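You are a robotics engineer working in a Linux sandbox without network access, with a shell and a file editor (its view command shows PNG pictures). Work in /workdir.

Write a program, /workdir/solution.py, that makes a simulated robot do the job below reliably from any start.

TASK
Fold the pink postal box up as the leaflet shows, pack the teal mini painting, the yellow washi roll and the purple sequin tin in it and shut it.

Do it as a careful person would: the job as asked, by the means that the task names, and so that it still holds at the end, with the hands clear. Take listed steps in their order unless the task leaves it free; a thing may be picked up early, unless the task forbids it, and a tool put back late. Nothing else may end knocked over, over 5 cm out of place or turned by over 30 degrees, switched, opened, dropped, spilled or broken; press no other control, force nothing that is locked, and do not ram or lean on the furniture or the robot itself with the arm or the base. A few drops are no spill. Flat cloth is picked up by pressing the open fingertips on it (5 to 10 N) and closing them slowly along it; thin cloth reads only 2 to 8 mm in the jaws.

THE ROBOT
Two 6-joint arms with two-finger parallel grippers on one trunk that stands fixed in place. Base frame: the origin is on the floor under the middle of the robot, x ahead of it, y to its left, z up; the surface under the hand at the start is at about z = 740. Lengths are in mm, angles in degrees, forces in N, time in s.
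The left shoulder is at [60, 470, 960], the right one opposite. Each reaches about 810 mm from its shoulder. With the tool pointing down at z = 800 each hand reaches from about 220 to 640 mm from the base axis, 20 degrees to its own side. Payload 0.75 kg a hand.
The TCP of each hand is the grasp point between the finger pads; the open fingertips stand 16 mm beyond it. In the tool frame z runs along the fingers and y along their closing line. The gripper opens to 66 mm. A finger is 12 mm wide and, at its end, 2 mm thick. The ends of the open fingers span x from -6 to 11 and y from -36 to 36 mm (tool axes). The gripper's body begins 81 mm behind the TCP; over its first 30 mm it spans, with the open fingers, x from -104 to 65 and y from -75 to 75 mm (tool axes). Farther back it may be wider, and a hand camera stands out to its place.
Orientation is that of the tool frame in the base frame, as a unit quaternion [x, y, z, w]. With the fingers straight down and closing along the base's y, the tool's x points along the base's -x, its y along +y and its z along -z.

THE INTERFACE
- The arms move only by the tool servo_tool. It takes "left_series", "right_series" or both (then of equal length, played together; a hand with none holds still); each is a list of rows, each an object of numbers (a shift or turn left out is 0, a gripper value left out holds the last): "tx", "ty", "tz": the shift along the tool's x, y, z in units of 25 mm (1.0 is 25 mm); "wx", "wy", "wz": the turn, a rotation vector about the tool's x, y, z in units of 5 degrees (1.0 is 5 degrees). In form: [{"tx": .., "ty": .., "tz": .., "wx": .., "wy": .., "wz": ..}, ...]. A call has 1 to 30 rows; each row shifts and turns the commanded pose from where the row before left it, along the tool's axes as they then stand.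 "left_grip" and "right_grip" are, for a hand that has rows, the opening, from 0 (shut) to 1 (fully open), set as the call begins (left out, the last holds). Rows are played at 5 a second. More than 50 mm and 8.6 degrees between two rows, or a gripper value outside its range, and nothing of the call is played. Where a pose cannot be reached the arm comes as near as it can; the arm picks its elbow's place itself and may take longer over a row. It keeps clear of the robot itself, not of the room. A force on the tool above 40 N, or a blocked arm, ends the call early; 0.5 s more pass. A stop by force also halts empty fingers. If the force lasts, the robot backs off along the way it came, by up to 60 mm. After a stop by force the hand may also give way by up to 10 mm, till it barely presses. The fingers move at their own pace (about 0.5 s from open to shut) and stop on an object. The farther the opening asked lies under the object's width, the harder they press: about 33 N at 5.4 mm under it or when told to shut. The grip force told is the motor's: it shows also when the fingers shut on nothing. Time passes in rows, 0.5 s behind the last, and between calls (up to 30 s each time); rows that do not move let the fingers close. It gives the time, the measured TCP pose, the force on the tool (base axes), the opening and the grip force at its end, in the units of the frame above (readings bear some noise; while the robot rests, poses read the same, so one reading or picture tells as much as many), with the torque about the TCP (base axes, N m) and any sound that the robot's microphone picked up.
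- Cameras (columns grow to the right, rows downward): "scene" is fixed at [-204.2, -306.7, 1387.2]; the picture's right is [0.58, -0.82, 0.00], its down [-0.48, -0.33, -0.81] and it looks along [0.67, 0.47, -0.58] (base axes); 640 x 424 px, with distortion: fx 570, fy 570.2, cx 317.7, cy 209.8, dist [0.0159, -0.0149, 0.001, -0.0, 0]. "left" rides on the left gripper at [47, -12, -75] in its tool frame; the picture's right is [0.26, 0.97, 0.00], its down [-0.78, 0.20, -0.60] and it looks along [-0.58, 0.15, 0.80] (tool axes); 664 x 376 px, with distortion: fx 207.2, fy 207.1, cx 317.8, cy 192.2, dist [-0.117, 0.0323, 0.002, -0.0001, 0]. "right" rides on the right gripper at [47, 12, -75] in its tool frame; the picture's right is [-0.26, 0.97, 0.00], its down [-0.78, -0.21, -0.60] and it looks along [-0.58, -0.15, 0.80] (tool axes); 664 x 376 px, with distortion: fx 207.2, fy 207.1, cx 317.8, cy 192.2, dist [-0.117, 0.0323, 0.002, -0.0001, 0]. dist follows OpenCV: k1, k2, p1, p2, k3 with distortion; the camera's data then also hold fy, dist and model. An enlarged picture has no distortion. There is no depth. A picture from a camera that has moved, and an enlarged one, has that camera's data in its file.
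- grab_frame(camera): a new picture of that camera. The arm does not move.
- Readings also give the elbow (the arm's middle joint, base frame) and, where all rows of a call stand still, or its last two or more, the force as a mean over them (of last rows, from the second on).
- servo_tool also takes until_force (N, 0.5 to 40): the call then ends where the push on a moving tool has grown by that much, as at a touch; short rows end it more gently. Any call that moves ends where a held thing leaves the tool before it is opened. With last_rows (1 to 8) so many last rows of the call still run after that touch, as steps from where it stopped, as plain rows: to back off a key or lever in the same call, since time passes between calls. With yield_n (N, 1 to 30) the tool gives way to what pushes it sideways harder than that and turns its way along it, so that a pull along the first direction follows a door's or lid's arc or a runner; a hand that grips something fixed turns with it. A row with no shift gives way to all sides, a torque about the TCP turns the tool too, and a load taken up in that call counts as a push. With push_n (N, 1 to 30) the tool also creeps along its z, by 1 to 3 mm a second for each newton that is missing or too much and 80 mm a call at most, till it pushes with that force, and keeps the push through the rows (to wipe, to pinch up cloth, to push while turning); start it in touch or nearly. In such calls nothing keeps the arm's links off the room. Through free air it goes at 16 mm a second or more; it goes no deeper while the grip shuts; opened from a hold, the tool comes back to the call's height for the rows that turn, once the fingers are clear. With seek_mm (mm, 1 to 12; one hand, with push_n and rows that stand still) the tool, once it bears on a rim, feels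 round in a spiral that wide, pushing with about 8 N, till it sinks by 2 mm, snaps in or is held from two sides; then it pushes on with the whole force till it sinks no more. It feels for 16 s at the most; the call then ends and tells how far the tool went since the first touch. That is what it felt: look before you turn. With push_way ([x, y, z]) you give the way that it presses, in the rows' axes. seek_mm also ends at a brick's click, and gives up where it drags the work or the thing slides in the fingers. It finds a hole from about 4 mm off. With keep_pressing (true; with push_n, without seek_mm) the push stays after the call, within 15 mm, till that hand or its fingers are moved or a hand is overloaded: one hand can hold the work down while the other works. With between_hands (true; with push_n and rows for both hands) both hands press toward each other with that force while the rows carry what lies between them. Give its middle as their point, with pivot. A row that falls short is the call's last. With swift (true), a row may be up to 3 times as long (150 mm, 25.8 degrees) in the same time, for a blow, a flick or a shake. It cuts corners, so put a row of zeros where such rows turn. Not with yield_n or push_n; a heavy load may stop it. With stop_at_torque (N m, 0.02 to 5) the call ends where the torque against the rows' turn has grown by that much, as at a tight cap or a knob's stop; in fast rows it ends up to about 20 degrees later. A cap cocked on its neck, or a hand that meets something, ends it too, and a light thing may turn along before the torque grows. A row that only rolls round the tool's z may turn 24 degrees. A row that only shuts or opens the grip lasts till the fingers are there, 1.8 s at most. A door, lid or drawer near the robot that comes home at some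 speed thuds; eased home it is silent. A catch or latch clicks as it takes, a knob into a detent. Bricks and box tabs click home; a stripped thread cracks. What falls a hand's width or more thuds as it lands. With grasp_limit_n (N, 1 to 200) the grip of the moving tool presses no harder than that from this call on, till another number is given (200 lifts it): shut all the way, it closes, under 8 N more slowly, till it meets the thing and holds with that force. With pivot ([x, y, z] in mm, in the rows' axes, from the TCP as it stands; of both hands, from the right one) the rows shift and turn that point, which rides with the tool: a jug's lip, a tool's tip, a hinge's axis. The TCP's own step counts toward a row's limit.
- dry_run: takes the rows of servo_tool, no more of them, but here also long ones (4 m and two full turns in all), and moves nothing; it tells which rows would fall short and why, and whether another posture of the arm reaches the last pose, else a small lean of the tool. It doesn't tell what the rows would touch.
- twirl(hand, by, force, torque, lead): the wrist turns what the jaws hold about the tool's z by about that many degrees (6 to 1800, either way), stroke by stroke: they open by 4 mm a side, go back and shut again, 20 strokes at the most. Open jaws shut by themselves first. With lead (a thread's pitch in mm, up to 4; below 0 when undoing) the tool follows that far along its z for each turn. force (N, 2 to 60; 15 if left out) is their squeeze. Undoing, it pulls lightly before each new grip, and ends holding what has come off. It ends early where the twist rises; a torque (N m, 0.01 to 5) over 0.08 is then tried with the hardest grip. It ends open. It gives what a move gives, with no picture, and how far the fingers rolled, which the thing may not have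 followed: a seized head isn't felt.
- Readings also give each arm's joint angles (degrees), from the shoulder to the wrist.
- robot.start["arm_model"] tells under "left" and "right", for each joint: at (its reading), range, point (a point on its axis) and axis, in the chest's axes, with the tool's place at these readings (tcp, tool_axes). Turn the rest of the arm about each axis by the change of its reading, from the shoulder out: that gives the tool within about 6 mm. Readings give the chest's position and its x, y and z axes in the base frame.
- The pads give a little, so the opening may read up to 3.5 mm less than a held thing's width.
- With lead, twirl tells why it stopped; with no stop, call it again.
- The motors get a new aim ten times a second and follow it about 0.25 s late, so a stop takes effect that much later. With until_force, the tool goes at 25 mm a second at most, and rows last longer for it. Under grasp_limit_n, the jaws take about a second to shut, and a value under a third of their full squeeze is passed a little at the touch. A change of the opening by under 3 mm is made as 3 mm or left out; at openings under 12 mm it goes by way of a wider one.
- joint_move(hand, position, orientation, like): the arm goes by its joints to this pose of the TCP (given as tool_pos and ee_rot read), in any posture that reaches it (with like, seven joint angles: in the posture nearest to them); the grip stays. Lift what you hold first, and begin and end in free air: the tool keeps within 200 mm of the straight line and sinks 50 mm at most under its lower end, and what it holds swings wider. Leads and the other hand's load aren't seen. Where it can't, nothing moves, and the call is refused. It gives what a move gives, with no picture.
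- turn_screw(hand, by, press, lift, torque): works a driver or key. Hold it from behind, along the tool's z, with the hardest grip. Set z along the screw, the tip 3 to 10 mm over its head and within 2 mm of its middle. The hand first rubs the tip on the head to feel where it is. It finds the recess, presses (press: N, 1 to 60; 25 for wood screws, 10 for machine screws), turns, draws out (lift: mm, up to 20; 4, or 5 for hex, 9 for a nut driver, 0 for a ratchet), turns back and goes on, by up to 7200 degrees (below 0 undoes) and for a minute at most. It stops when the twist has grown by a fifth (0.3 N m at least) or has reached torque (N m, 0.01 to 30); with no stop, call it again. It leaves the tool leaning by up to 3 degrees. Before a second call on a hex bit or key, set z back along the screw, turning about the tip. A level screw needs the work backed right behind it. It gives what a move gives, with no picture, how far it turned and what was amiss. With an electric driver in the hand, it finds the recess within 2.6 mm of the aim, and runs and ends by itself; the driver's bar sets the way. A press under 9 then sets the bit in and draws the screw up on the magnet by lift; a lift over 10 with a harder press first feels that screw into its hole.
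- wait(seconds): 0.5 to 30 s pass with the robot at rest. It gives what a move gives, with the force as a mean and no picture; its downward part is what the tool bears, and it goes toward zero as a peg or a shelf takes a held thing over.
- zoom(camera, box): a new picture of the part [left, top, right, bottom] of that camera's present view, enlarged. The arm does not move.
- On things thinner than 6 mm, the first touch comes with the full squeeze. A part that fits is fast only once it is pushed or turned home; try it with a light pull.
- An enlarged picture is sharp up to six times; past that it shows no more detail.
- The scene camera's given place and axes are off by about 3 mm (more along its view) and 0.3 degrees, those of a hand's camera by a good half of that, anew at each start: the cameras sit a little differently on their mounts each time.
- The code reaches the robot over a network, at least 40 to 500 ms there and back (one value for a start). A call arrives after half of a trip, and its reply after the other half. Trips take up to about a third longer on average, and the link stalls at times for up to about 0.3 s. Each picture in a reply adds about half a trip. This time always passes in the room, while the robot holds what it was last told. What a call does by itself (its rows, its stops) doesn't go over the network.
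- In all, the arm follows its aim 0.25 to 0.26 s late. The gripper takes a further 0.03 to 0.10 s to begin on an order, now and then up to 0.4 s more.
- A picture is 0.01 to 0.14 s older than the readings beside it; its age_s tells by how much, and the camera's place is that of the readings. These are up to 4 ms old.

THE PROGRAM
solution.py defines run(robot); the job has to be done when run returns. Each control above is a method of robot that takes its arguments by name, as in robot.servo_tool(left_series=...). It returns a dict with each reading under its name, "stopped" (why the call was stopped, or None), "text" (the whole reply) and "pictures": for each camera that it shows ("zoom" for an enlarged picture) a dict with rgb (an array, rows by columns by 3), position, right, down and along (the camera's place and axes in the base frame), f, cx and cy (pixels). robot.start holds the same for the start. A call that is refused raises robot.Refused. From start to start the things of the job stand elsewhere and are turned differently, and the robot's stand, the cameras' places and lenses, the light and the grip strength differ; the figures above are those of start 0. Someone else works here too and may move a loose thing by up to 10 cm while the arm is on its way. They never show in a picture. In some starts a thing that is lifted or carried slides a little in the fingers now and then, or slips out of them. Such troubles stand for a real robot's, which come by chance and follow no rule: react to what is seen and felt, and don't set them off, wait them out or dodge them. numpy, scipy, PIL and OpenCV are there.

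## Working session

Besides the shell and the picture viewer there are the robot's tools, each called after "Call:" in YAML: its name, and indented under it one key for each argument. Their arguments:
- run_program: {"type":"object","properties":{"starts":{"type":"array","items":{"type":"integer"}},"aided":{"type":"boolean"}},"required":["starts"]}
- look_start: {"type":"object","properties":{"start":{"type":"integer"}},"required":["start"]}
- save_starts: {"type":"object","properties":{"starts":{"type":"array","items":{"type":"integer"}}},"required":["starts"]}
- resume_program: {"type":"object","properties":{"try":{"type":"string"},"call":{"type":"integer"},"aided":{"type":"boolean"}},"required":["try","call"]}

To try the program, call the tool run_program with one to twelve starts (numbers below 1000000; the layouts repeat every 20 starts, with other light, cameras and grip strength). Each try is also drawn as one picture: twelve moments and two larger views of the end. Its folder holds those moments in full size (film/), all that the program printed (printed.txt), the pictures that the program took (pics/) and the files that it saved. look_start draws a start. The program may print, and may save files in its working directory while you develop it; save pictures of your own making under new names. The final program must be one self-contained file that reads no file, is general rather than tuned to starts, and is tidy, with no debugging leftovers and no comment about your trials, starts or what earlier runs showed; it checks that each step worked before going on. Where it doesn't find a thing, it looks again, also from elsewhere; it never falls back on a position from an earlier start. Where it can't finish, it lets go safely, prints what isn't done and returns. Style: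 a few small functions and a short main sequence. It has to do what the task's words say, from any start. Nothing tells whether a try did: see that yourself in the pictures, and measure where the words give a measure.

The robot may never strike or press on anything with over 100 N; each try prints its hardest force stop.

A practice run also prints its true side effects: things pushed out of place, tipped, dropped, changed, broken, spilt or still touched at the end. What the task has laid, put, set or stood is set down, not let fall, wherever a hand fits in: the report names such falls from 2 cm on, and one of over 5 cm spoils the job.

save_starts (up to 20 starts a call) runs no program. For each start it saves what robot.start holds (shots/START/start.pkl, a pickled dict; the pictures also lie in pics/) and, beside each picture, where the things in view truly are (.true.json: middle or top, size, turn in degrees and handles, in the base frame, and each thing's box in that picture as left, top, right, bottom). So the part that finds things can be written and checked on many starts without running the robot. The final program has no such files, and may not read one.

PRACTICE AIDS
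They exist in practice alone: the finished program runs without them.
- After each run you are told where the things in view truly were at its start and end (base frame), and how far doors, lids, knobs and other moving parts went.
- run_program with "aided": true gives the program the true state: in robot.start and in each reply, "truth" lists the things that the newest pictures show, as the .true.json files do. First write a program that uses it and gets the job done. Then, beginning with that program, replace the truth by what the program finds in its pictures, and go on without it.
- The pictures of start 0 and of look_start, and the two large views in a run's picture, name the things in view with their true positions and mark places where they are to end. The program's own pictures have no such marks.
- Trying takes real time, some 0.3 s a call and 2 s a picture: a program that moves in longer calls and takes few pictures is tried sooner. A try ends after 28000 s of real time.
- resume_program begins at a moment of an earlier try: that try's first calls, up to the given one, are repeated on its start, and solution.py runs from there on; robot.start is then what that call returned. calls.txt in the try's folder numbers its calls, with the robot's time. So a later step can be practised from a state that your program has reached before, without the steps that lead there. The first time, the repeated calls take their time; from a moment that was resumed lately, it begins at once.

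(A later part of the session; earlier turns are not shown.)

View /tmp/z.png

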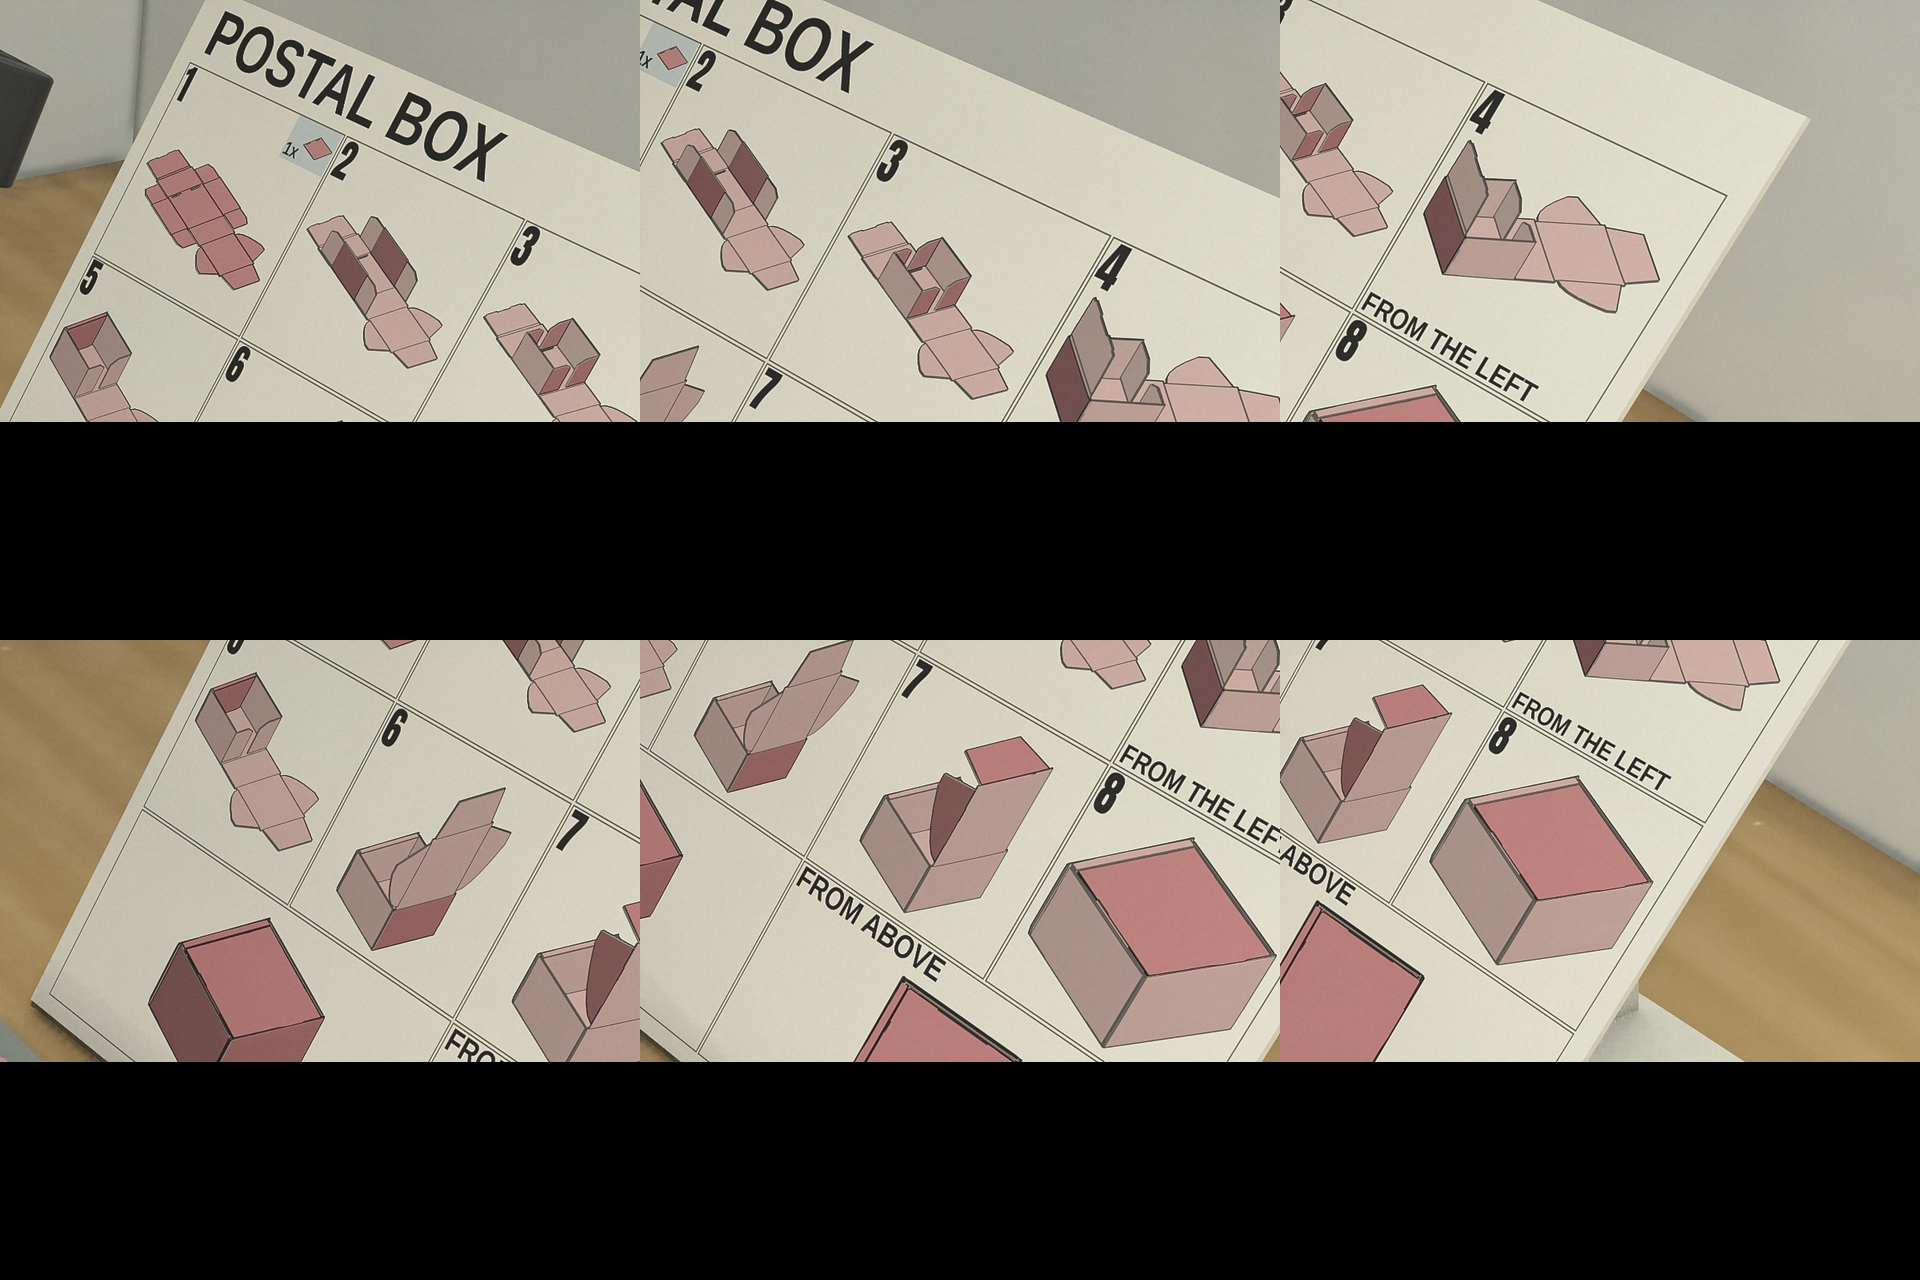

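View /workdir/runs/002_start4/pics/009_zoom.png

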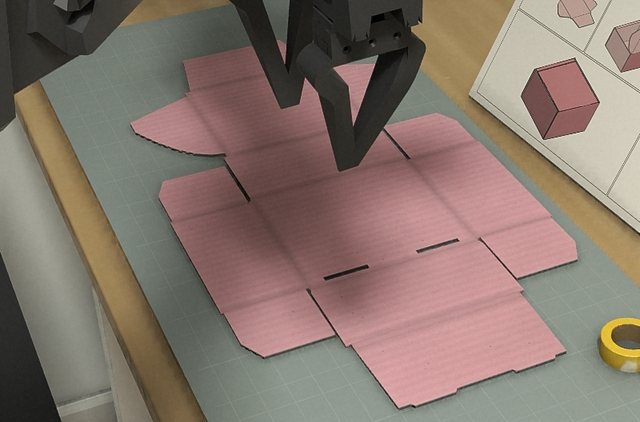

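View /workdir/runs/002_start4/pics/010_zoom.png

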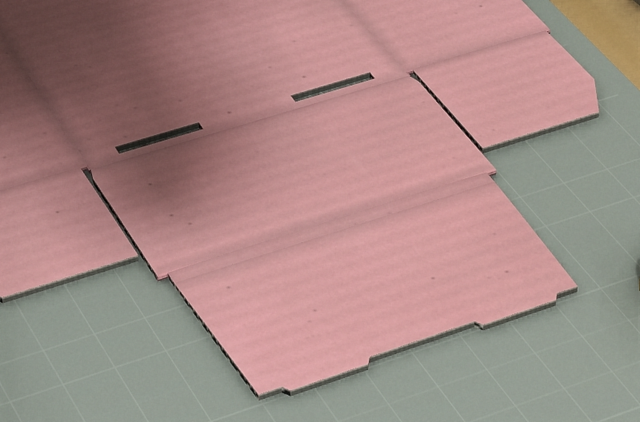

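View /workdir/runs/002_start4/film.png

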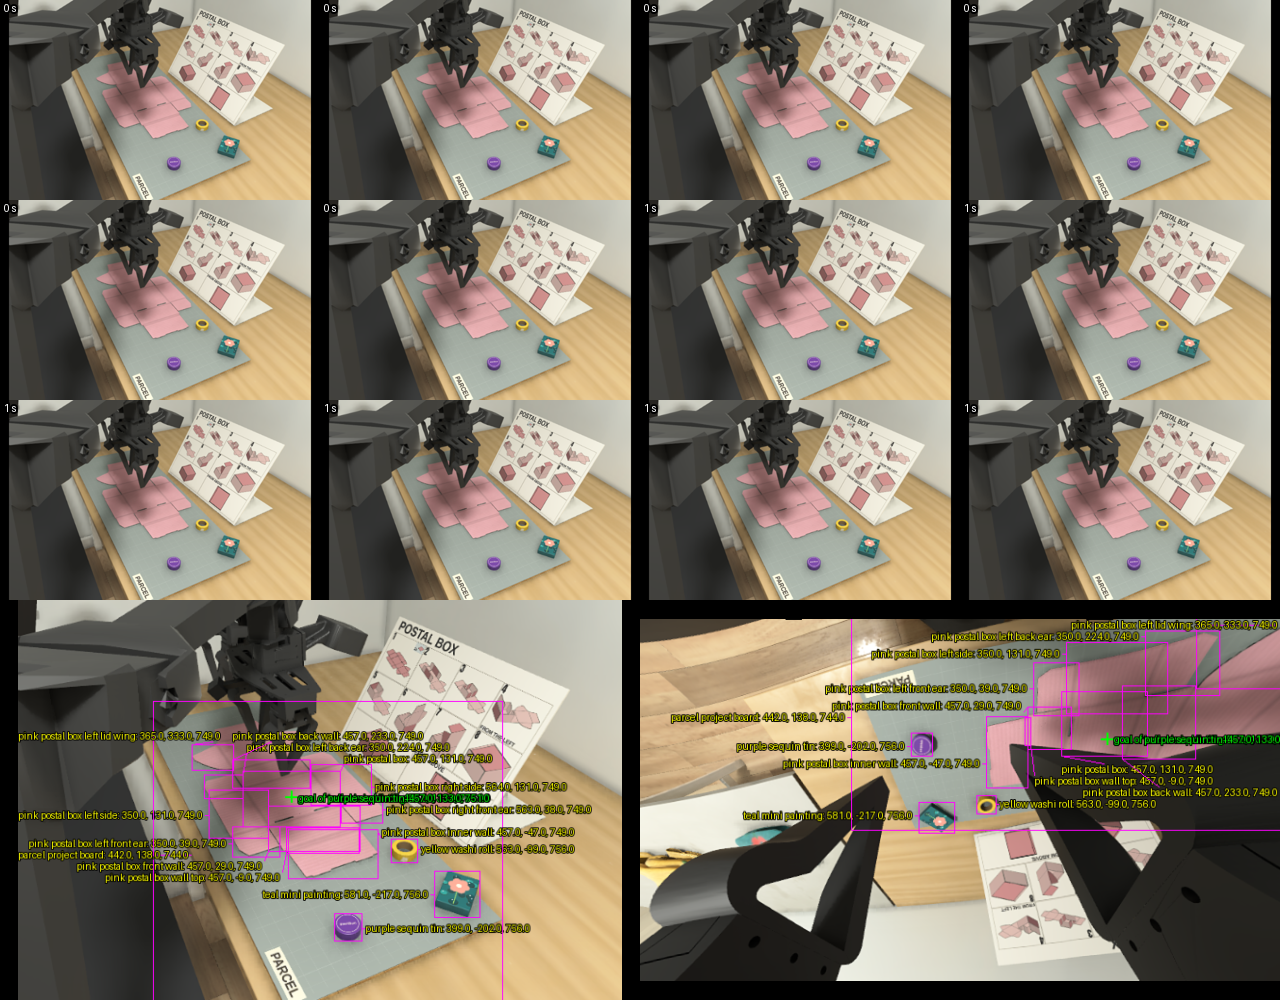

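```bash
cd /workdir; pip list 2>/dev/null | head -40; which gcc g++ cc; cat > solution.py <<'E'
import numpy as np, cv2, json, os, time
from scipy.spatial.transform import Rotation as Rot
def show(r):
    print(r["clock"], [ (h, r[h+"_tool_pos"], np.round(Rot.from_quat(r[h+"_ee_rot"]).as_euler("xyz",True),1), r[h+"_contact_force"]) for h in ("left","right")], r["stopped"], list(r["pictures"]))
def run(robot):
    print(os.getcwd(), os.listdir("."))
    show(robot.start)
    T={}
    def tr(r):
        for t in r.get("truth",[]) if isinstance(r.get("truth"),list) else r.get("truth",{}).get("things",[]): T[t["name"]]=t
    tr(robot.start)
    t0=time.time()
    r=robot.servo_tool(left_series=[{}]*3); show(r); print(r["text"]); print(r.keys(), time.time()-t0)
    r=robot.servo_tool(left_series=[{}]*3); show(r)
    r=robot.servo_tool(left_series=[{}]*3); show(r)
    r=robot.servo_tool(left_series=[{"tx":-.4,"ty":1}]*10); show(r); tr(r)
    r=robot.servo_tool(left_series=[{}]*3); show(r)
    r=robot.servo_tool(left_series=[{"tz":.4}]*10); show(r); tr(r)
    r=robot.servo_tool(left_series=[{}]*3); show(r)
    for i in range(4):
        r=robot.servo_tool(left_series=[{"tz":.08}]); show(r)
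    for i in range(4):
        r=robot.servo_tool(left_series=[{"tz":-.08}]); show(r)
    for i in range(4):
        r=robot.servo_tool(left_series=[{"ty":.08}]); show(r)
    r=robot.grab_frame(camera="left"); tr(r); print(r["text"])
    r=robot.grab_frame(camera="scene"); tr(r)
    r=robot.wait(seconds=1); print(r["text"])
    r=robot.dry_run(left_series=[{"ty":40}]); print(r["text"]); print(r.keys())
    for n,t in T.items():
        t.pop("box",None); print(t)
    print(time.time()-t0)
E
```

```text
which: no gcc in (/usr/local/sbin:/usr/local/bin:/usr/sbin:/usr/bin:/sbin:/bin)
which: no g++ in (/usr/local/sbin:/usr/local/bin:/usr/sbin:/usr/bin:/sbin:/bin)
which: no cc in (/usr/local/sbin:/usr/local/bin:/usr/sbin:/usr/bin:/sbin:/bin)
```

Call:
run_program:
  starts: [4]
  aided: true

```text
start 4: the program ran to its end; ended at 22 s after 23 calls; force stops 0; side effects: none; picture: runs/003_start4/film.png
truly, at the start (base frame, mm): pink postal box middle [457.0, 131.0, 749.0], turned 0.0 degrees; teal mini painting middle [581.0, -217.0, 756.0], turned -52.0 degrees; pink postal box inside top [457.0, 133.0, 751.0], turned 0.0 degrees; yellow washi roll middle [563.0, -99.0, 756.0], turned -47.0 degrees; purple sequin tin middle [399.0, -202.0, 756.0], turned 160.0 degrees; pink postal box left front ear middle [350.0, 39.0, 749.0], turned to -0.0 degrees (shut 90.0, open 0.0); pink postal box left side middle [350.0, 131.0, 749.0], turned to -0.0 degrees (shut 90.0, open 0.0); pink postal box front wall middle [457.0, 29.0, 749.0], turned to -0.0 degrees (shut 90.0, open 0.0); parcel project board middle [442.0, 138.0, 744.0], turned -90.0 degrees; pink postal box wall top middle [457.0, -9.0, 749.0], turned to 0.0 degrees (shut 90.0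, open 0.0); pink postal box left back ear middle [350.0, 224.0, 749.0], turned to 0.0 degrees (shut 90.0, open 0.0); pink postal box inner wall middle [457.0, -47.0, 749.0], turned to 0.0 degrees (shut 90.0, open 0.0); pink postal box back wall middle [457.0, 233.0, 749.0], turned to -0.0 degrees (shut 90.0, open 0.0); pink postal box right front ear middle [563.0, 38.0, 749.0], turned to -0.0 degrees (shut 90.0, open 0.0); pink postal box right side middle [564.0, 131.0, 749.0], turned to -0.0 degrees (shut 90.0, open 0.0); pink postal box left lid wing middle [365.0, 333.0, 749.0], turned to 0.0 degrees (shut 90.0, open 0.0)
truly, at the end (base frame, mm): pink postal box middle [457.0, 131.0, 749.0], turned 0.0 degrees; teal mini painting middle [581.0, -217.0, 756.0], turned -52.0 degrees; pink postal box inside top [457.0, 133.0, 751.0], turned 0.0 degrees; yellow washi roll middle [563.0, -99.0, 756.0], turned -47.0 degrees; purple sequin tin middle [399.0, -202.0, 756.0], turned 160.0 degrees; pink postal box lid middle [457.0, 330.0, 749.0], turned to -0.0 degrees (shut 90.0, open 0.0); pink postal box left lid wing middle [365.0, 333.0, 749.0], turned to 0.0 degrees (shut 90.0, open 0.0); pink postal box lid flap middle [457.0, 421.0, 749.0], turned to -0.0 degrees (shut 90.0, open 0.0); pink postal box back wall middle [457.0, 233.0, 749.0], turned to -0.0 degrees (shut 90.0, open 0.0); pink postal box right lid wing middle [549.0, 333.0, 749.0], turned to 0.0 degrees (shut 90.0, open 0.0); pink postal box left back ear middle [350.0, 224.0, 749.0], turned to 0.0 degrees (shut 90.0, open 0.0); pink postal box right back ear middle [563.0, 224.0, 749.0], turned to 0.0 degrees (shut 90.0, open 0.0); parcel project board middle [442.0, 138.0, 744.0], turned -90.0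 degrees; pink postal box left side middle [350.0, 131.0, 749.0], turned to -0.0 degrees (shut 90.0, open 0.0); pink postal box right side middle [564.0, 131.0, 749.0], turned to -0.0 degrees (shut 90.0, open 0.0); pink postal box inner wall middle [457.0, -47.0, 749.0], turned to 0.0 degrees (shut 90.0, open 0.0)
truly, parts that move: pink postal box left front ear turns from 90 (shut) to 0 (open) degrees: -0 at the start, -0 to -0 on the way, -0 at the end; pink postal box left side turns from 90 (shut) to 0 (open) degrees: -0 at the start, -0 to -0 on the way, -0 at the end; pink postal box front wall turns from 90 (shut) to 0 (open) degrees: -0 at the start, -0 to -0 on the way, -0 at the end; pink postal box wall top turns from 90 (shut) to 0 (open) degrees: 0 at the start, 0 to 0 on the way, 0 at the end; pink postal box left back ear turns from 90 (shut) to 0 (open) degrees: 0 at the start, 0 to 0 on the way, 0 at the end; pink postal box inner wall turns from 90 (shut) to 0 (open) degrees: 0 at the start, 0 to 0 on the way, 0 at the end; pink postal box back wall turns from 90 (shut) to 0 (open) degrees: -0 at the start, -0 to -0 on the way, -0 at the end; pink postal box right front ear turns from 90 (shut) to 0 (open) degrees: -0 at the start, -0 to -0 on the way, -0 at the end
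-0.0, 'shut_open': [90.0, 0.0]}
{'name': 'parcel project board', 'centre': [442.0, 138.0, 744.0], 'size': [840.0, 340.0, 8.0], 'yaw': -90.0, 'tilt': 0, 'foot_top_z': [740.0, 748.0]}
{'name': 'pink postal box wall top', 'centre': [457.0, -9.0, 749.0], 'moves': 'turns', 'axis': [-1.0, 0.0, 0.0], 'pivot': [457.0, -5.0, 749.0], 'now': 0.0, 'shut_open': [90.0, 0.0]}
{'name': 'pink postal box left back ear', 'centre': [350.0, 224.0, 749.0], 'handles': [[364.0, 247.0, 749.0]], 'moves': 'turns', 'axis': [1.0, 0.0, 0.0], 'pivot': [350.0, 195.0, 749.0], 'now': 0.0, 'shut_open': [90.0, 0.0]}
{'name': 'pink postal box inner wall', 'centre': [457.0, -47.0, 749.0], 'handles': [[457.0, -73.0, 749.0]], 'moves': 'turns', 'axis': [-1.0, 0.0, 0.0], 'pivot': [457.0, -12.0, 749.0], 'now': 0.0, 'shut_open': [90.0, 0.0]}
{'name': 'pink postal box back wall', 'centre': [457.0, 233.0, 749.0], 'moves': 'turns', 'axis': [1.0, 0.0, 0.0], 'pivot': [457.0, 198.0, 749.0], 'now': -0.0, 'shut_open': [90.0, 0.0]}
{'name': 'pink postal box right front ear', 'centre': [563.0, 38.0, 749.0], 'handles': [[559.0, 16.0, 749.0]], 'moves': 'turns', 'axis': [-1.0, 0.0, 0.0], 'pivot': [564.0, 68.0, 749.0], 'now': -0.0, 'shut_open': [90.0, 0.0]}
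{'name': 'pink postal box right side', 'centre': [564.0, 131.0, 749.0], 'moves': 'turns', 'axis': [0.0, -1.0, 0.0], 'pivot': [528.0, 131.0, 749.0], 'now': -0.0, 'shut_open': [90.0, 0.0]}
{'name': 'pink postal box left lid wing', 'centre': [365.0, 333.0, 749.0], 'handles': [[336.0, 351.0, 749.0]], 'moves': 'turns', 'axis': [0.0, 1.0, 0.0], 'pivot': [390.0, 330.0, 749.0], 'now': 0.0, 'shut_open': [90.0, 0.0]}
{'name': 'pink postal box lid', 'centre': [457.0, 330.0, 749.0], 'moves': 'turns', 'axis': [1.0, 0.0, 0.0], 'pivot': [457.0, 268.0, 749.0], 'now': -0.0, 'shut_open': [90.0, 0.0]}
{'name': 'pink postal box lid flap', 'centre': [457.0, 421.0, 749.0], 'handles': [[457.0, 445.0, 749.0]], 'moves': 'turns', 'axis': [1.0, 0.0, 0.0], 'pivot': [457.0, 391.0, 749.0], 'now': -0.0, 'shut_open': [90.0, 0.0]}
{'name': 'pink postal box right lid wing', 'centre': [549.0, 333.0, 749.0], 'handles': [[578.0, 351.0, 749.0]], 'moves': 'turns', 'axis': [0.0, -1.0, 0.0], 'pivot': [524.0, 330.0, 749.0], 'now': 0.0, 'shut_open': [90.0, 0.0]}
{'name': 'pink postal box right back ear', 'centre': [563.0, 224.0, 749.0], 'handles': [[559.0, 246.0, 749.0]], 'moves': 'turns', 'axis': [1.0, 0.0, 0.0], 'pivot': [564.0, 194.0, 749.0], 'now': 0.0, 'shut_open': [90.0, 0.0]}
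12.732168912887573
```

```bash
cd /workdir; grep -v "^{'name" runs/003_start4/printed.txt | cut -c1-420; ls runs/003_start4/pics
```

```text
/workdir/runs/003_start4 ['.link', 'solution.py', 'printed.txt', 'pics']
0.0 [('left', [345.5, 77.3, 1027.2], array([179.4,  -0.5, 179.9]), [-0.3, 0.2, 0.2]), ('right', [324.0, -142.7, 1034.7], array([-179.4,   -0.5,  180. ]), [-0.2, 0.0, -0.9])] None ['scene', 'right', 'left']
1.2 [('left', [344.8, 77.9, 1027.4], array([179.2,  -0.7, 179.9]), [-9.5, 12.0, -7.9]), ('right', [324.3, -143.0, 1034.7], array([-179.3,   -0.5,  180. ]), [-0.1, -1.5, -1.1])] None []
clock: 1.2
left_tool_pos: [344.8, 77.9, 1027.4]
left_ee_rot: [0.001, 1.0, 0.007, -0.006]
left_contact_force: [-9.5, 12.0, -7.9]
left_mean force: [-7.72, 10.6, -6.75]
left_wrist_torque: [-0.3, -0.17, -0.03]
left_width: 66.0
left_grip_force: 0.1
left_joint angles: [53.9, 27.0, 0.0, 57.8, 0.1, 96.2, 53.8]
left_elbow: [170.9, 317.0, 1200.1]
right_tool_pos: [324.3, -143.0, 1034.7]
right_ee_rot: [0.0, 1.0, -0.006, -0.004]
right_contact_force: [-0.1, -1.5, -1.1]
right_mean force: [-0.55, -1.44, -0.91]
right_wrist_torque: [0.22, -0.01, 0.04]
right_width: 66.0
right_grip_force: 0.0
right_joint angles: [51.1, 12.6, 0.0, 78.5, -0.1, 89.8, 51.0]
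right_elbow: [137.0, -373.9, 1240.1]
left joints allow a turn about the tool's z of: [220.0, -120.0]
chest position: [0.1, 0.1, 960.0]
chest axes: [[1.0, 0.0, 0.0], [0.0, 1.0, 0.0], [0.0, 0.0, 1.0]]
dict_keys(['stopped', 'text', 'clock', 'left_tool_pos', 'left_ee_rot', 'left_contact_force', 'left_mean force', 'left_wrist_torque', 'left_width', 'left_grip_force', 'left_joint angles', 'left_elbow', 'right_tool_pos', 'right_ee_rot', 'right_contact_force', 'right_mean force', 'right_wrist_torque', 'right_width', 'right_grip_force', 'right_joint angles', 'right_elbow', "left joints allow a turn about the tool's z of"
2.4 [('left', [344.8, 77.9, 1027.4], array([179.2,  -0.7, 179.9]), [-8.9, 12.7, -7.5]), ('right', [324.3, -143.0, 1034.7], array([-179.3,   -0.5,  180. ]), [0.1, -1.8, -1.3])] None []
3.5 [('left', [344.8, 77.9, 1027.4], array([179.2,  -0.7, 179.9]), [-8.4, 12.3, -8.3]), ('right', [324.3, -143.0, 1034.7], array([-179.3,   -0.5,  180. ]), [-0.9, -1.1, -0.3])] None []
6.1 [('left', [446.8, 326.3, 1019.9], array([ 179.2,   -1.9, -180. ]), [15.8, -7.7, 4.2]), ('right', [324.3, -143.0, 1034.7], array([-179.3,   -0.5, -179.9]), [-0.3, -2.0, -0.8])] None []
7.3 [('left', [447.1, 327.3, 1019.8], array([ 179.3,   -2.1, -180. ]), [16.1, -6.2, 4.0]), ('right', [324.3, -143.0, 1034.7], array([-179.3,   -0.5, -179.9]), [-0.7, -1.7, -0.9])] None []
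9.9 [('left', [445.1, 328.1, 935.5], array([ 1.8e+02, -1.0e-01,  1.8e+02]), [1.4, -0.8, 5.7]), ('right', [324.3, -143.0, 1034.7], array([-179.3,   -0.5, -179.9]), [-1.0, -1.5, -1.0])] None []
11.1 [('left', [445.0, 328.2, 935.2], array([ 1.8e+02, -1.0e-01,  1.8e+02]), [2.6, -1.2, 6.1]), ('right', [324.3, -143.0, 1034.7], array([-179.3,   -0.5, -179.9]), [-0.9, -1.8, -0.6])] None []
11.9 [('left', [445.4, 328.2, 933.1], array([ 1.8e+02, -1.0e-01,  1.8e+02]), [1.9, -0.3, 5.2]), ('right', [324.3, -143.0, 1034.7], array([-179.3,   -0.5, -179.9]), [-0.1, -1.5, -0.8])] None []
12.7 [('left', [445.6, 327.7, 931.2], array([ 1.8e+02, -1.0e-01,  1.8e+02]), [1.8, -0.8, 4.8]), ('right', [324.3, -143.0, 1034.7], array([-179.3,   -0.5, -179.9]), [0.4, -1.1, -1.4])] None []
13.5 [('left', [445.7, 327.5, 929.7], array([ 1.8e+02, -1.0e-01,  1.8e+02]), [2.0, -0.2, 5.6]), ('right', [324.3, -143.0, 1034.7], array([-179.3,   -0.5, -179.9]), [-1.3, -1.2, -0.3])] None []
14.3 [('left', [445.4, 327.7, 927.7], array([ 1.8e+02, -1.0e-01,  1.8e+02]), [1.3, -0.3, 4.9]), ('right', [324.3, -143.0, 1034.7], array([-179.3,   -0.5, -179.9]), [-0.8, -1.8, -1.4])] None []
15.1 [('left', [445.3, 327.7, 927.5], array([ 1.8e+02, -1.0e-01,  1.8e+02]), [2.5, -0.8, 2.9]), ('right', [324.3, -143.0, 1034.7], array([-179.3,   -0.5, -179.9]), [-0.3, -1.7, -1.4])] None []
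15.9 [('left', [445.3, 327.7, 927.5], array([ 1.8e+02, -1.0e-01,  1.8e+02]), [1.2, 0.3, 1.1]), ('right', [324.3, -143.0, 1034.7], array([-179.3,   -0.5, -179.9]), [-0.4, -1.1, -1.0])] None []
16.6 [('left', [444.2, 328.2, 927.5], array([ 179.9,   -0.5, -180. ]), [-2.4, 0.5, -0.1]), ('right', [324.3, -143.0, 1034.7], array([-179.3,   -0.5, -179.9]), [-0.1, -0.9, -1.7])] None []
17.4 [('left', [442.9, 328.6, 927.3], array([ 179.7,   -0.8, -180. ]), [-6.3, 2.2, -3.0]), ('right', [324.3, -143.0, 1034.7], array([-179.3,   -0.5, -179.9]), [-0.5, -2.2, -1.8])] None []
18.2 [('left', [443.4, 329.9, 927.6], array([ 179.7,   -0.9, -180. ]), [-2.1, 0.5, -0.6]), ('right', [324.3, -143.0, 1034.7], array([-179.3,   -0.5, -179.9]), [-0.7, -1.7, -1.3])] None []
19.0 [('left', [443.4, 330.6, 927.6], array([ 179.7,   -0.9, -180. ]), [-1.6, -0.4, -0.1]), ('right', [324.3, -143.0, 1034.7], array([-179.3,   -0.5, -179.9]), [0.1, -0.6, -1.0])] None []
19.8 [('left', [444.5, 333.3, 927.5], array([179.7,  -0.9, 179.9]), [2.7, -2.6, 1.3]), ('right', [324.3, -143.0, 1034.7], array([-179.3,   -0.5, -179.9]), [-0.2, -1.9, -1.9])] None []
20.6 [('left', [445.2, 334.9, 927.3], array([179.7,  -0.9, 179.9]), [3.7, -1.7, 0.0]), ('right', [324.3, -143.0, 1034.7], array([-179.3,   -0.5, -179.9]), [0.4, -2.0, -0.5])] None []
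taken
clock: 22.4
left_tool_pos: [445.2, 334.9, 927.3]
left_ee_rot: [0.001, 1.0, 0.003, -0.008]
left_contact_force: [3.2, -1.9, 1.0]
left_mean force: [3.63, -1.93, 0.34]
left_wrist_torque: [0.06, -0.14, -0.01]
left_width: 66.0
left_grip_force: 0.0
left_joint angles: [19.3, 14.3, 0.0, 97.0, 0.1, 69.7, 19.1]
left_elbow: [183.9, 426.2, 1235.9]
right_tool_pos: [324.3, -143.0, 1034.7]
right_ee_rot: [-0.001, 1.0, -0.006, -0.004]
right_contact_force: [-0.7, -1.5, -1.2]
right_mean force: [-0.28, -1.3, -0.93]
right_wrist_torque: [0.2, -0.04, 0.01]
right_width: 66.0
right_grip_force: 0.0
right_joint angles: [51.1, 12.6, 0.0, 78.5, -0.1, 89.8, 51.0]
right_elbow: [137.0, -373.9, 1240.1]
chest position: [0.1, 0.1, 960.0]
chest axes: [[1.0, 0.0, 0.0], [0.0, 1.0, 0.0], [0.0, 0.0, 1.0]]
left hand would fall short: row 1 (row 1: the arm is stretched; short by 431.0 mm and 0.0 degrees; no clear posture reaches the last pose from here)
dict_keys(['stopped', 'text', 'left hand would fall short', 'truth', 'pictures'])
12.732168912887573
000_left.json
000_left.png
000_right.json
000_right.png
000_scene.json
000_scene.png
023_left.json
023_left.png
024_scene.json
024_scene.png
```

```bash
mkdir -p /workdir/dev && cd /workdir/dev && cat > lib0.py <<'E'
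import numpy as np, cv2, json, os, time, pickle
from scipy.spatial.transform import Rotation as Rot
np.set_printoptions(precision=1,suppress=True,linewidth=200)
V=lambda *a: np.array(a,float)
def unit(v): v=np.asarray(v,float); return v/np.linalg.norm(v)
def rot(axis,deg): return Rot.from_rotvec(unit(axis)*np.radians(deg)).as_matrix()
def rotvec(R): return np.degrees(Rot.from_matrix(R).as_rotvec())
def from_rv(w): return Rot.from_rotvec(np.radians(w)).as_matrix()
X,Y,Z=np.eye(3)
DOWN=np.diag([-1.,1,-1])
def frame(z,x):
    z=unit(z); x=unit(x-z*(np.dot(x,z))); return np.column_stack([x,np.cross(z,x),z])
class Rig:
    def __init__(s,robot):
        s.robot=robot; s.r=robot.start; s.T={}; s.note(robot.start)
        s.cmd={h:s.pose(h) for h in("left","right")}
        s.log=[]
    def note(s,r):
        if "left_tool_pos" in r: s.r=r
        t=r.get("truth") or []
        for t in (t if isinstance(t,list) else t.get("things",[])): s.T[t["name"].replace("pink postal box","").strip() or "box"]=t
        return r
    def pose(s,h): return np.array(s.r[h+"_tool_pos"],float),Rot.from_quat(s.r[h+"_ee_rot"]).as_matrix()
    def rows(s,h,poses):
        p,R=s.cmd[h]; out=[]
        for q,S in poses:
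            t=R.T@(q-p)/25; w=rotvec(R.T@S)/5
            out.append(dict(zip(("tx","ty","tz","wx","wy","wz"),map(float,[*t,*w])))); p,R=q,S
        s.cmd[h]=(p,R); return out
    def line(s,a,b,step=25,turn=7,n=None):
        w=rotvec(a[1].T@b[1])
        n=n or int(max(1,np.ceil(np.linalg.norm(b[0]-a[0])/step),np.ceil(np.linalg.norm(w)/turn)))
        return [(a[0]+(b[0]-a[0])*k/n,a[1]@from_rv(w*k/n)) for k in range(1,n+1)]
    def play(s,paths,**kw):
        n=max(map(len,paths.values()))
        paths={h:p+[p[-1]]*(n-len(p)) for h,p in paths.items()}
        for i in range(0,n,30):
            r=s.note(s.robot.servo_tool(**{h+"_series":s.rows(h,p[i:i+30]) for h,p in paths.items()},**kw))
            s.log.append(({h:s.cmd[h] for h in s.cmd},{k:v for k,v in r.items() if k not in("truth","pictures","text")}))
            if r["stopped"]:
                print("STOP",r["stopped"])
                for h in paths: s.cmd[h]=s.pose(h)
                break
        return r
    def go(s,step=25,kw={},**tg): return s.play({h:s.line(s.cmd[h],t,step) for h,t in tg.items()},**kw)
    def grab(s,c): return s.note(s.robot.grab_frame(camera=c))["pictures"][c]
    def zoom(s,c,box): return s.note(s.robot.zoom(camera=c,box=[int(b) for b in box]))["pictures"]["zoom"]
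def project(c,P):
    d=np.atleast_2d(P)-c["position"]; z=d@c["along"]; x=d@c["right"]/z; y=d@c["down"]/z
    if c.get("dist") is not None:
        k1,k2,p1,p2,k3=c["dist"]; r2=x*x+y*y; g=1+k1*r2+k2*r2*r2+k3*r2**3
        x,y=x*g+2*p1*x*y+p2*(r2+2*x*x),y*g+p1*(r2+2*y*y)+2*p2*x*y
    return np.column_stack([c["f"]*x+c["cx"],c.get("fy",c["f"])*y+c["cy"]])
E
cat > e1.py <<'E'
def run(robot):
    g=Rig(robot)
    g.go(left=(V(250,650,1100),rot(Z,30)@DOWN),right=(V(250,-650,1100),rot(Z,-30)@DOWN))
    sc=g.grab("scene"); B=np.array(g.T["box"]["centre"])
    out=[sc]
    for y in (-160,-40,80,200,290):
        for x in (-80,80):
            u,v=project(sc,B+V(x,y,0))[0]
            out.append(g.zoom("scene",[u-60,v-40,u+60,v+40]))
    pickle.dump((out,g.T),open("out.pkl","wb"))
E
cat lib0.py e1.py > ../solution.py
```

```text
(no output)
```

Call:
run_program:
  starts: [8]
  aided: true

```text
start 8: the program ran to its end; ended at 7 s after 12 calls; force stops 0; side effects: none; picture: runs/004_start8/film.png
truly, at the start (base frame, mm): pink postal box middle [405.0, 254.0, 749.0], turned 0.0 degrees; teal mini painting middle [356.0, -155.0, 756.0], turned -39.0 degrees; pink postal box inside top [405.0, 256.0, 751.0], turned 0.0 degrees; yellow washi roll middle [383.0, -64.0, 756.0], turned -38.0 degrees; purple sequin tin middle [522.0, -116.0, 756.0], turned -164.0 degrees; pink postal box left side middle [299.0, 254.0, 749.0], turned to -0.0 degrees (shut 90.0, open 0.0); parcel project board middle [390.0, 261.0, 744.0], turned -90.0 degrees; pink postal box left front ear middle [300.0, 161.0, 749.0], turned to -0.0 degrees (shut 90.0, open 0.0); pink postal box front wall middle [406.0, 153.0, 749.0], turned to -0.0 degrees (shut 90.0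, open 0.0); pink postal box wall top middle [406.0, 114.0, 749.0], turned to 0.0 degrees (shut 90.0, open 0.0); pink postal box inner wall middle [407.0, 76.0, 749.0], turned to 0.0 degrees (shut 90.0, open 0.0); pink postal box left back ear middle [298.0, 346.0, 749.0], turned to 0.0 degrees (shut 90.0, open 0.0); pink postal box back wall middle [405.0, 356.0, 749.0], turned to -0.0 degrees (shut 90.0, open 0.0); pink postal box right side middle [512.0, 255.0, 749.0], turned to -0.0 degrees (shut 90.0, open 0.0); pink postal box right front ear middle [513.0, 163.0, 749.0], turned to -0.0 degrees (shut 90.0, open 0.0); pink postal box right back ear middle [511.0, 348.0, 749.0], turned to 0.0 degrees (shut 90.0, open 0.0)
truly, at the end (base frame, mm): pink postal box middle [405.0, 254.0, 749.0], turned 0.0 degrees; teal mini painting middle [356.0, -155.0, 756.0], turned -39.0 degrees; pink postal box inside top [405.0, 256.0, 751.0], turned 0.0 degrees; yellow washi roll middle [383.0, -64.0, 756.0], turned -38.0 degrees; purple sequin tin middle [522.0, -116.0, 756.0], turned -164.0 degrees; pink postal box lid flap middle [403.0, 544.0, 749.0], turned to -0.0 degrees (shut 90.0, open 0.0); pink postal box left lid wing middle [312.0, 455.0, 749.0], turned to 0.0 degrees (shut 90.0, open 0.0); pink postal box lid middle [404.0, 453.0, 749.0], turned to -0.0 degrees (shut 90.0, open 0.0)
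truly, parts that move: pink postal box left side turns from 90 (shut) to 0 (open) degrees: -0 at the start, -0 to -0 on the way, -0 at the end; pink postal box left front ear turns from 90 (shut) to 0 (open) degrees: -0 at the start, -0 to -0 on the way, -0 at the end; pink postal box front wall turns from 90 (shut) to 0 (open) degrees: -0 at the start, -0 to -0 on the way, -0 at the end; pink postal box wall top turns from 90 (shut) to 0 (open) degrees: 0 at the start, 0 to 0 on the way, 0 at the end; pink postal box inner wall turns from 90 (shut) to 0 (open) degrees: 0 at the start, 0 to 0 on the way, 0 at the end; pink postal box left back ear turns from 90 (shut) to 0 (open) degrees: 0 at the start, 0 to 0 on the way, 0 at the end; pink postal box back wall turns from 90 (shut) to 0 (open) degrees: -0 at the start, -0 to -0 on the way, -0 at the end; pink postal box right side turns from 90 (shut) to 0 (open) degrees: -0 at the start, -0 to -0 on the way, -0 at the end
```

```bash
cd /workdir/dev && cat > t1.py <<'E'
exec(open('lib0.py').read())
out,T=pickle.load(open('../runs/004_start8/out.pkl','rb'))
print({k:v for k,v in out[1].items() if k!='rgb'})
B=V(405.5,254.3,751); R=rot(Z,0.45); S=3
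xs=np.arange(-160,160,1/S); ys=np.arange(-230,340,1/S)
Yg,Xg=np.meshgrid(ys[::-1],xs[::-1])
P=np.stack([Xg,Yg,0*Xg],-1).reshape(-1,3)@R.T+B
acc=np.zeros(Xg.shape+(3,)); best=np.full(Xg.shape,-1e9)
for c in out[1:]:
    uv=project(c,P).reshape(Xg.shape+(2,)).astype(np.float32)
    h,w=c['rgb'].shape[:2]
    m=np.minimum(np.minimum(uv[...,0],w-uv[...,0]),np.minimum(uv[...,1],h-uv[...,1]))
    im=cv2.remap(c['rgb'],uv[...,0],uv[...,1],cv2.INTER_LINEAR)
    k=m>best; acc[k]=im[k]; best[k]=m[k]
im=acc.astype(np.uint8)[...,::-1].copy()
cv2.imwrite('/tmp/flat_raw.png',im)
for y in range(-220,340,20): cv2.putText(im,str(y),(int((340-y)*S)-10,12),0,.4,(0,0,0),1); cv2.line(im,(int((340-y)*S),14),(int((340-y)*S),24),(0,0,0))
for x in range(-140,160,20): cv2.putText(im,str(x),(12,int((160-x)*S)+4),0,.4,(0,0,0),1); cv2.line(im,(0,int((160-x)*S)),(10,int((160-x)*S)),(0,0,0))
cv2.imwrite('/tmp/flat.png',im)
E
python3 t1.py
```

```text
{'position': array([ 375.8, -383.1, 1700.1]), 'right': array([ 1. , -0.1,  0. ]), 'down': array([-0.1, -0.9, -0.5]), 'along': array([ 0. ,  0.5, -0.9]), 'f': 2728.2, 'cx': 550.5, 'cy': 88.8, 'age_s': 0.036}
```

View /tmp/flat.png

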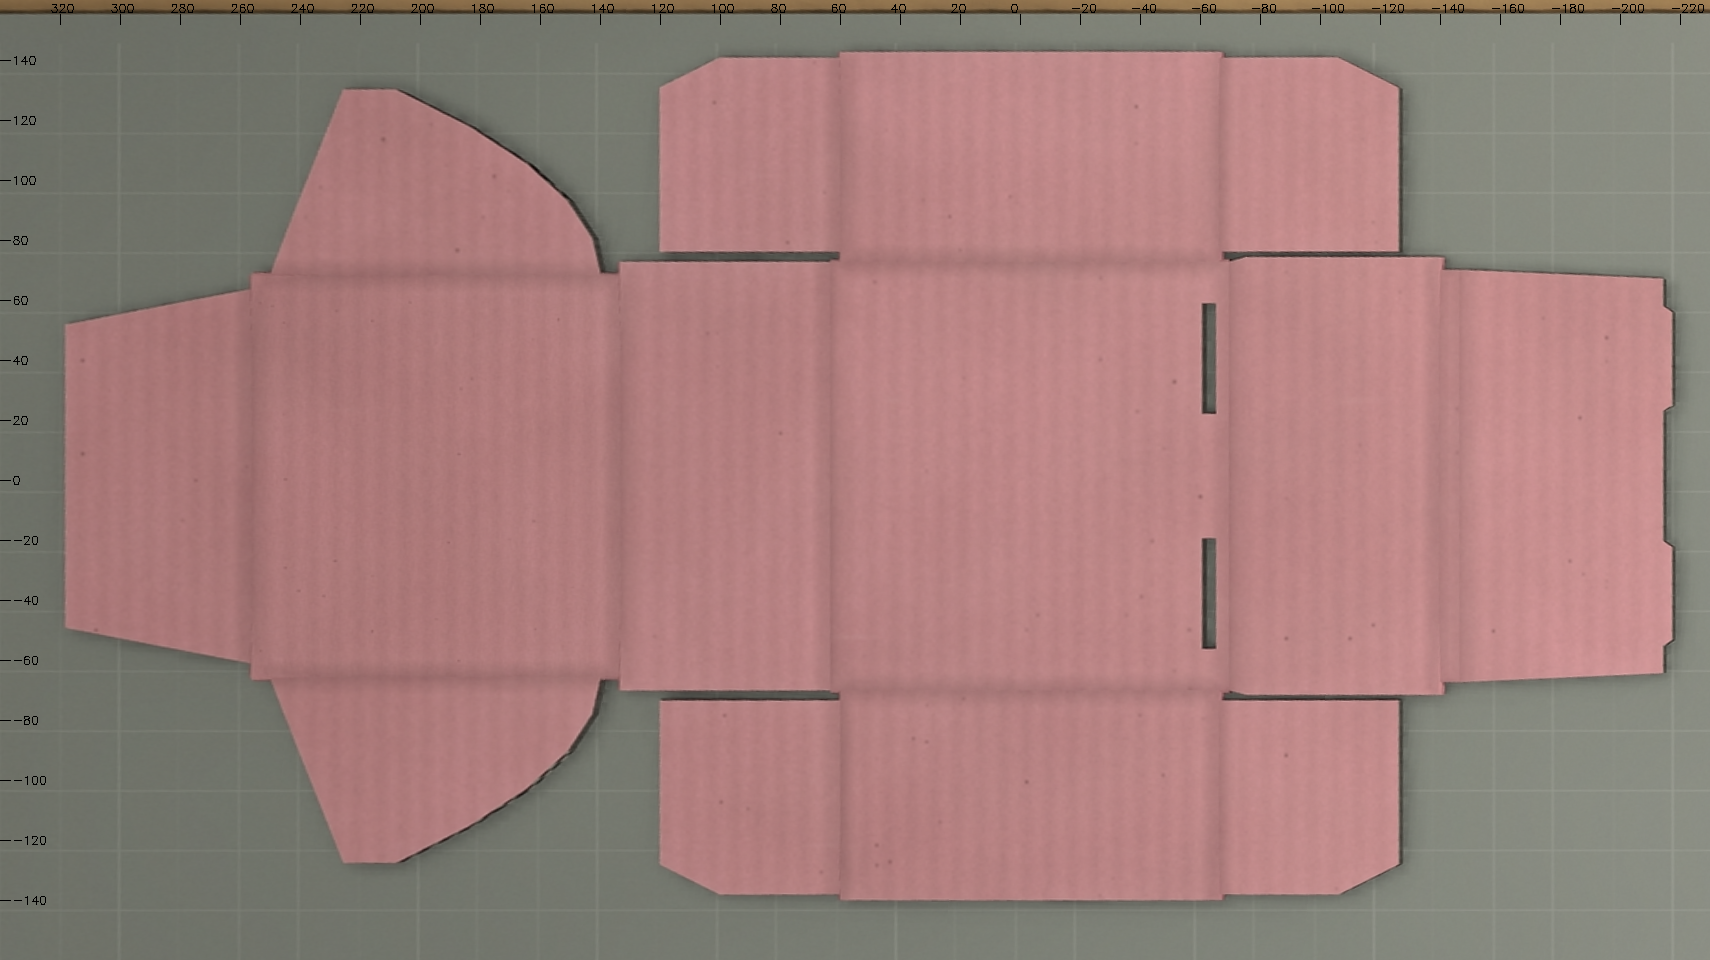

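```bash
cd /workdir/dev && cat > kin.py <<'E'
SH={"left":V(60,470,960),"right":V(60,-470,960)}
LO=V(-175,-104,2,-175,-105,-175); HI=V(175,70,178,175,126,175)
def Rz(a): c,s=np.cos(np.radians(a)),np.sin(np.radians(a)); return np.array([[c,-s,0],[s,c,0],[0,0,1]])
def Ry(a): c,s=np.cos(np.radians(a)),np.sin(np.radians(a)); return np.array([[c,0,s],[0,1,0],[-s,0,c]])
def Rx(a): c,s=np.cos(np.radians(a)),np.sin(np.radians(a)); return np.array([[1,0,0],[0,c,-s],[0,s,c]])
TOOL=199.7
def joints(r,h):
    q=np.delete(np.array(r[h+"_joint angles"],float),2)
    return q*V(-1,1,1,-1,1,-1) if h=="left" else q
def chain(h,q):
    A=Rz(q[0]); B=A@Ry(q[1]); e=SH[h]+B@V(60,0,300); C=B@Ry(q[2]); w=e+300*C[:,2]
    D=C@Rz(q[3]); R=D@Ry(q[4])@Rz(q[5])
    return w+TOOL*R[:,2],R,[SH[h],SH[h],e,w,w,w],[Z,A[:,1],A[:,1],C[:,2],D[:,1],R[:,2]]
def fk(h,q): return chain(h,q)[:2]
def ik(h,p,R,like=None):
    d=p-TOOL*R[:,2]-SH[h]; a=np.degrees(np.arctan2(d[1],d[0])); L=np.linalg.norm(d); U=np.hypot(60,300)
    if L>=U+300-1e-6: return None
    e=np.degrees(np.arccos((L*L-U*U-9e4)/(600*U)))
    s=np.degrees(np.arccos(d[2]/L)-np.arccos((L*L+U*U-9e4)/(2*L*U))); k=np.degrees(np.arctan2(60,300))
    M=(Rz(a)@Ry(s+e)).T@R
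    r,pp,t=np.degrees([np.arctan2(M[1,2],M[0,2]),np.arccos(np.clip(M[2,2],-1,1)),np.arctan2(M[2,1],-M[2,0])])
    q=V(a,s-k,e+k,r,pp,t)
    if like is not None:
        q2=V(a,s-k,e+k,(r+360)%360-180,-pp,(t+360)%360-180)
        if abs(q2-like).sum()<abs(q-like).sum(): q=q2
    return q
def ok(q,m=3): return q is not None and np.all(q>LO+m) and np.all(q<HI-m) and q[2]>25
E
cat > e2.py <<'E'
def run(robot):
    g=Rig(robot); rng=np.random.default_rng(1)
    B=np.array(g.T["box"]["centre"]); out=[]
    park={"left":(V(250,650,1100),Rz(30)@DOWN),"right":(V(250,-650,1100),Rz(-30)@DOWN)}
    g.go(**park); g.grab("scene")
    for h in ("left","right"):
        g.go(**{h:(B+V(-80,80 if h=="left" else -200,200),DOWN)})
        n=0
        for it in range(20000):
            p=B+V(rng.uniform(-170,60),rng.uniform(-220,250),rng.uniform(70,150))
            az=rng.uniform(0,360); R=rot(Rz(az)@X,rng.uniform(0,50))@Rz(rng.uniform(-100,100))@DOWN
            q=ik(h,p,R)
            if not ok(q,8) or q[4]<20 or abs(q[3])>100: continue
            c=p+R@V(47,0,-75); d=R@V(-.3,0,.95); hit=c+d*(751-c[2])/d[2]-B
            if d[2]>-.5 or abs(hit[0])>110 or not -170<hit[1]<280: continue
            cs=np.array([p+R@V(a,b,z) for a in(-104,65) for b in(-75,75) for z in(-81,-200)])
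            if cs[:,0].max()>B[0]+150 or cs[:,2].min()<800: continue
            path=g.line(g.cmd[h],(p,R)); qs=[ik(h,*a) for a in path]
            if not all(ok(a,5) and a[4]>15 for a in qs) or (len(qs)>1 and np.abs(np.diff(qs,axis=0)).max()>30): continue
            g.play({h:path+[path[-1]]*2})
            pic=g.grab(h); out.append((h,g.cmd[h],g.log[-1][1],pic)); n+=1
            if n==24: break
        g.go(**{h:(g.cmd[h][0]+150*Z,g.cmd[h][1])}); g.go(**{h:park[h]})
    pickle.dump((out,g.T,robot.start["arm_model"]),open("out.pkl","wb"))
E
cat lib0.py kin.py e2.py > ../solution.py
python3 - <<'E'
exec(open('lib0.py').read()); exec(open('kin.py').read())
for i in range(4):
    d=pickle.load(open(f'../shots/{i}/start.pkl','rb'))
    for h in SH:
        q=joints(d,h); p,R=fk(h,q); R1=Rot.from_quat(d[h+'_ee_rot']).as_matrix()
        print(p-d[h+'_tool_pos'],rotvec(R.T@R1),ik(h,np.array(d[h+'_tool_pos']),R1)-q)
E
```

```text
[ 0.2 -0.3  0.5] [ 0.1 -0.  -0.1] [ 0.  -0.1  0.2 -0.  -0.2 -0.1]
[0.3 0.5 0. ] [ 0.1 -0.   0. ] [ 0.  -0.1  0.1 -0.1 -0.   0. ]
[ 0.3 -0.3 -0.1] [ 0.  -0.1 -0. ] [-0.  -0.2  0.2  0.  -0.1 -0. ]
[ 0.6  0.1 -0.2] [-0. -0.  0.] [ 0.1 -0.1  0.1 -0.  -0.1  0.1]
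[-0.  -0.4 -0.2] [ 0.  -0.  -0.1] [ 0.1 -0.1  0.1 -0.  -0.  -0. ]
[ 0.4  0.2 -0.4] [-0. -0.  0.] [ 0.  -0.1  0.1  0.  -0.   0. ]
[-0.  -0.1  0.1] [ 0.  -0.1  0. ] [-0.  -0.1  0.1  0.1 -0.1  0. ]
[ 0.3  0.4 -0.6] [-0.1 -0.1  0.1] [-0.  -0.2  0.2 -0.  -0.1  0.1]
```

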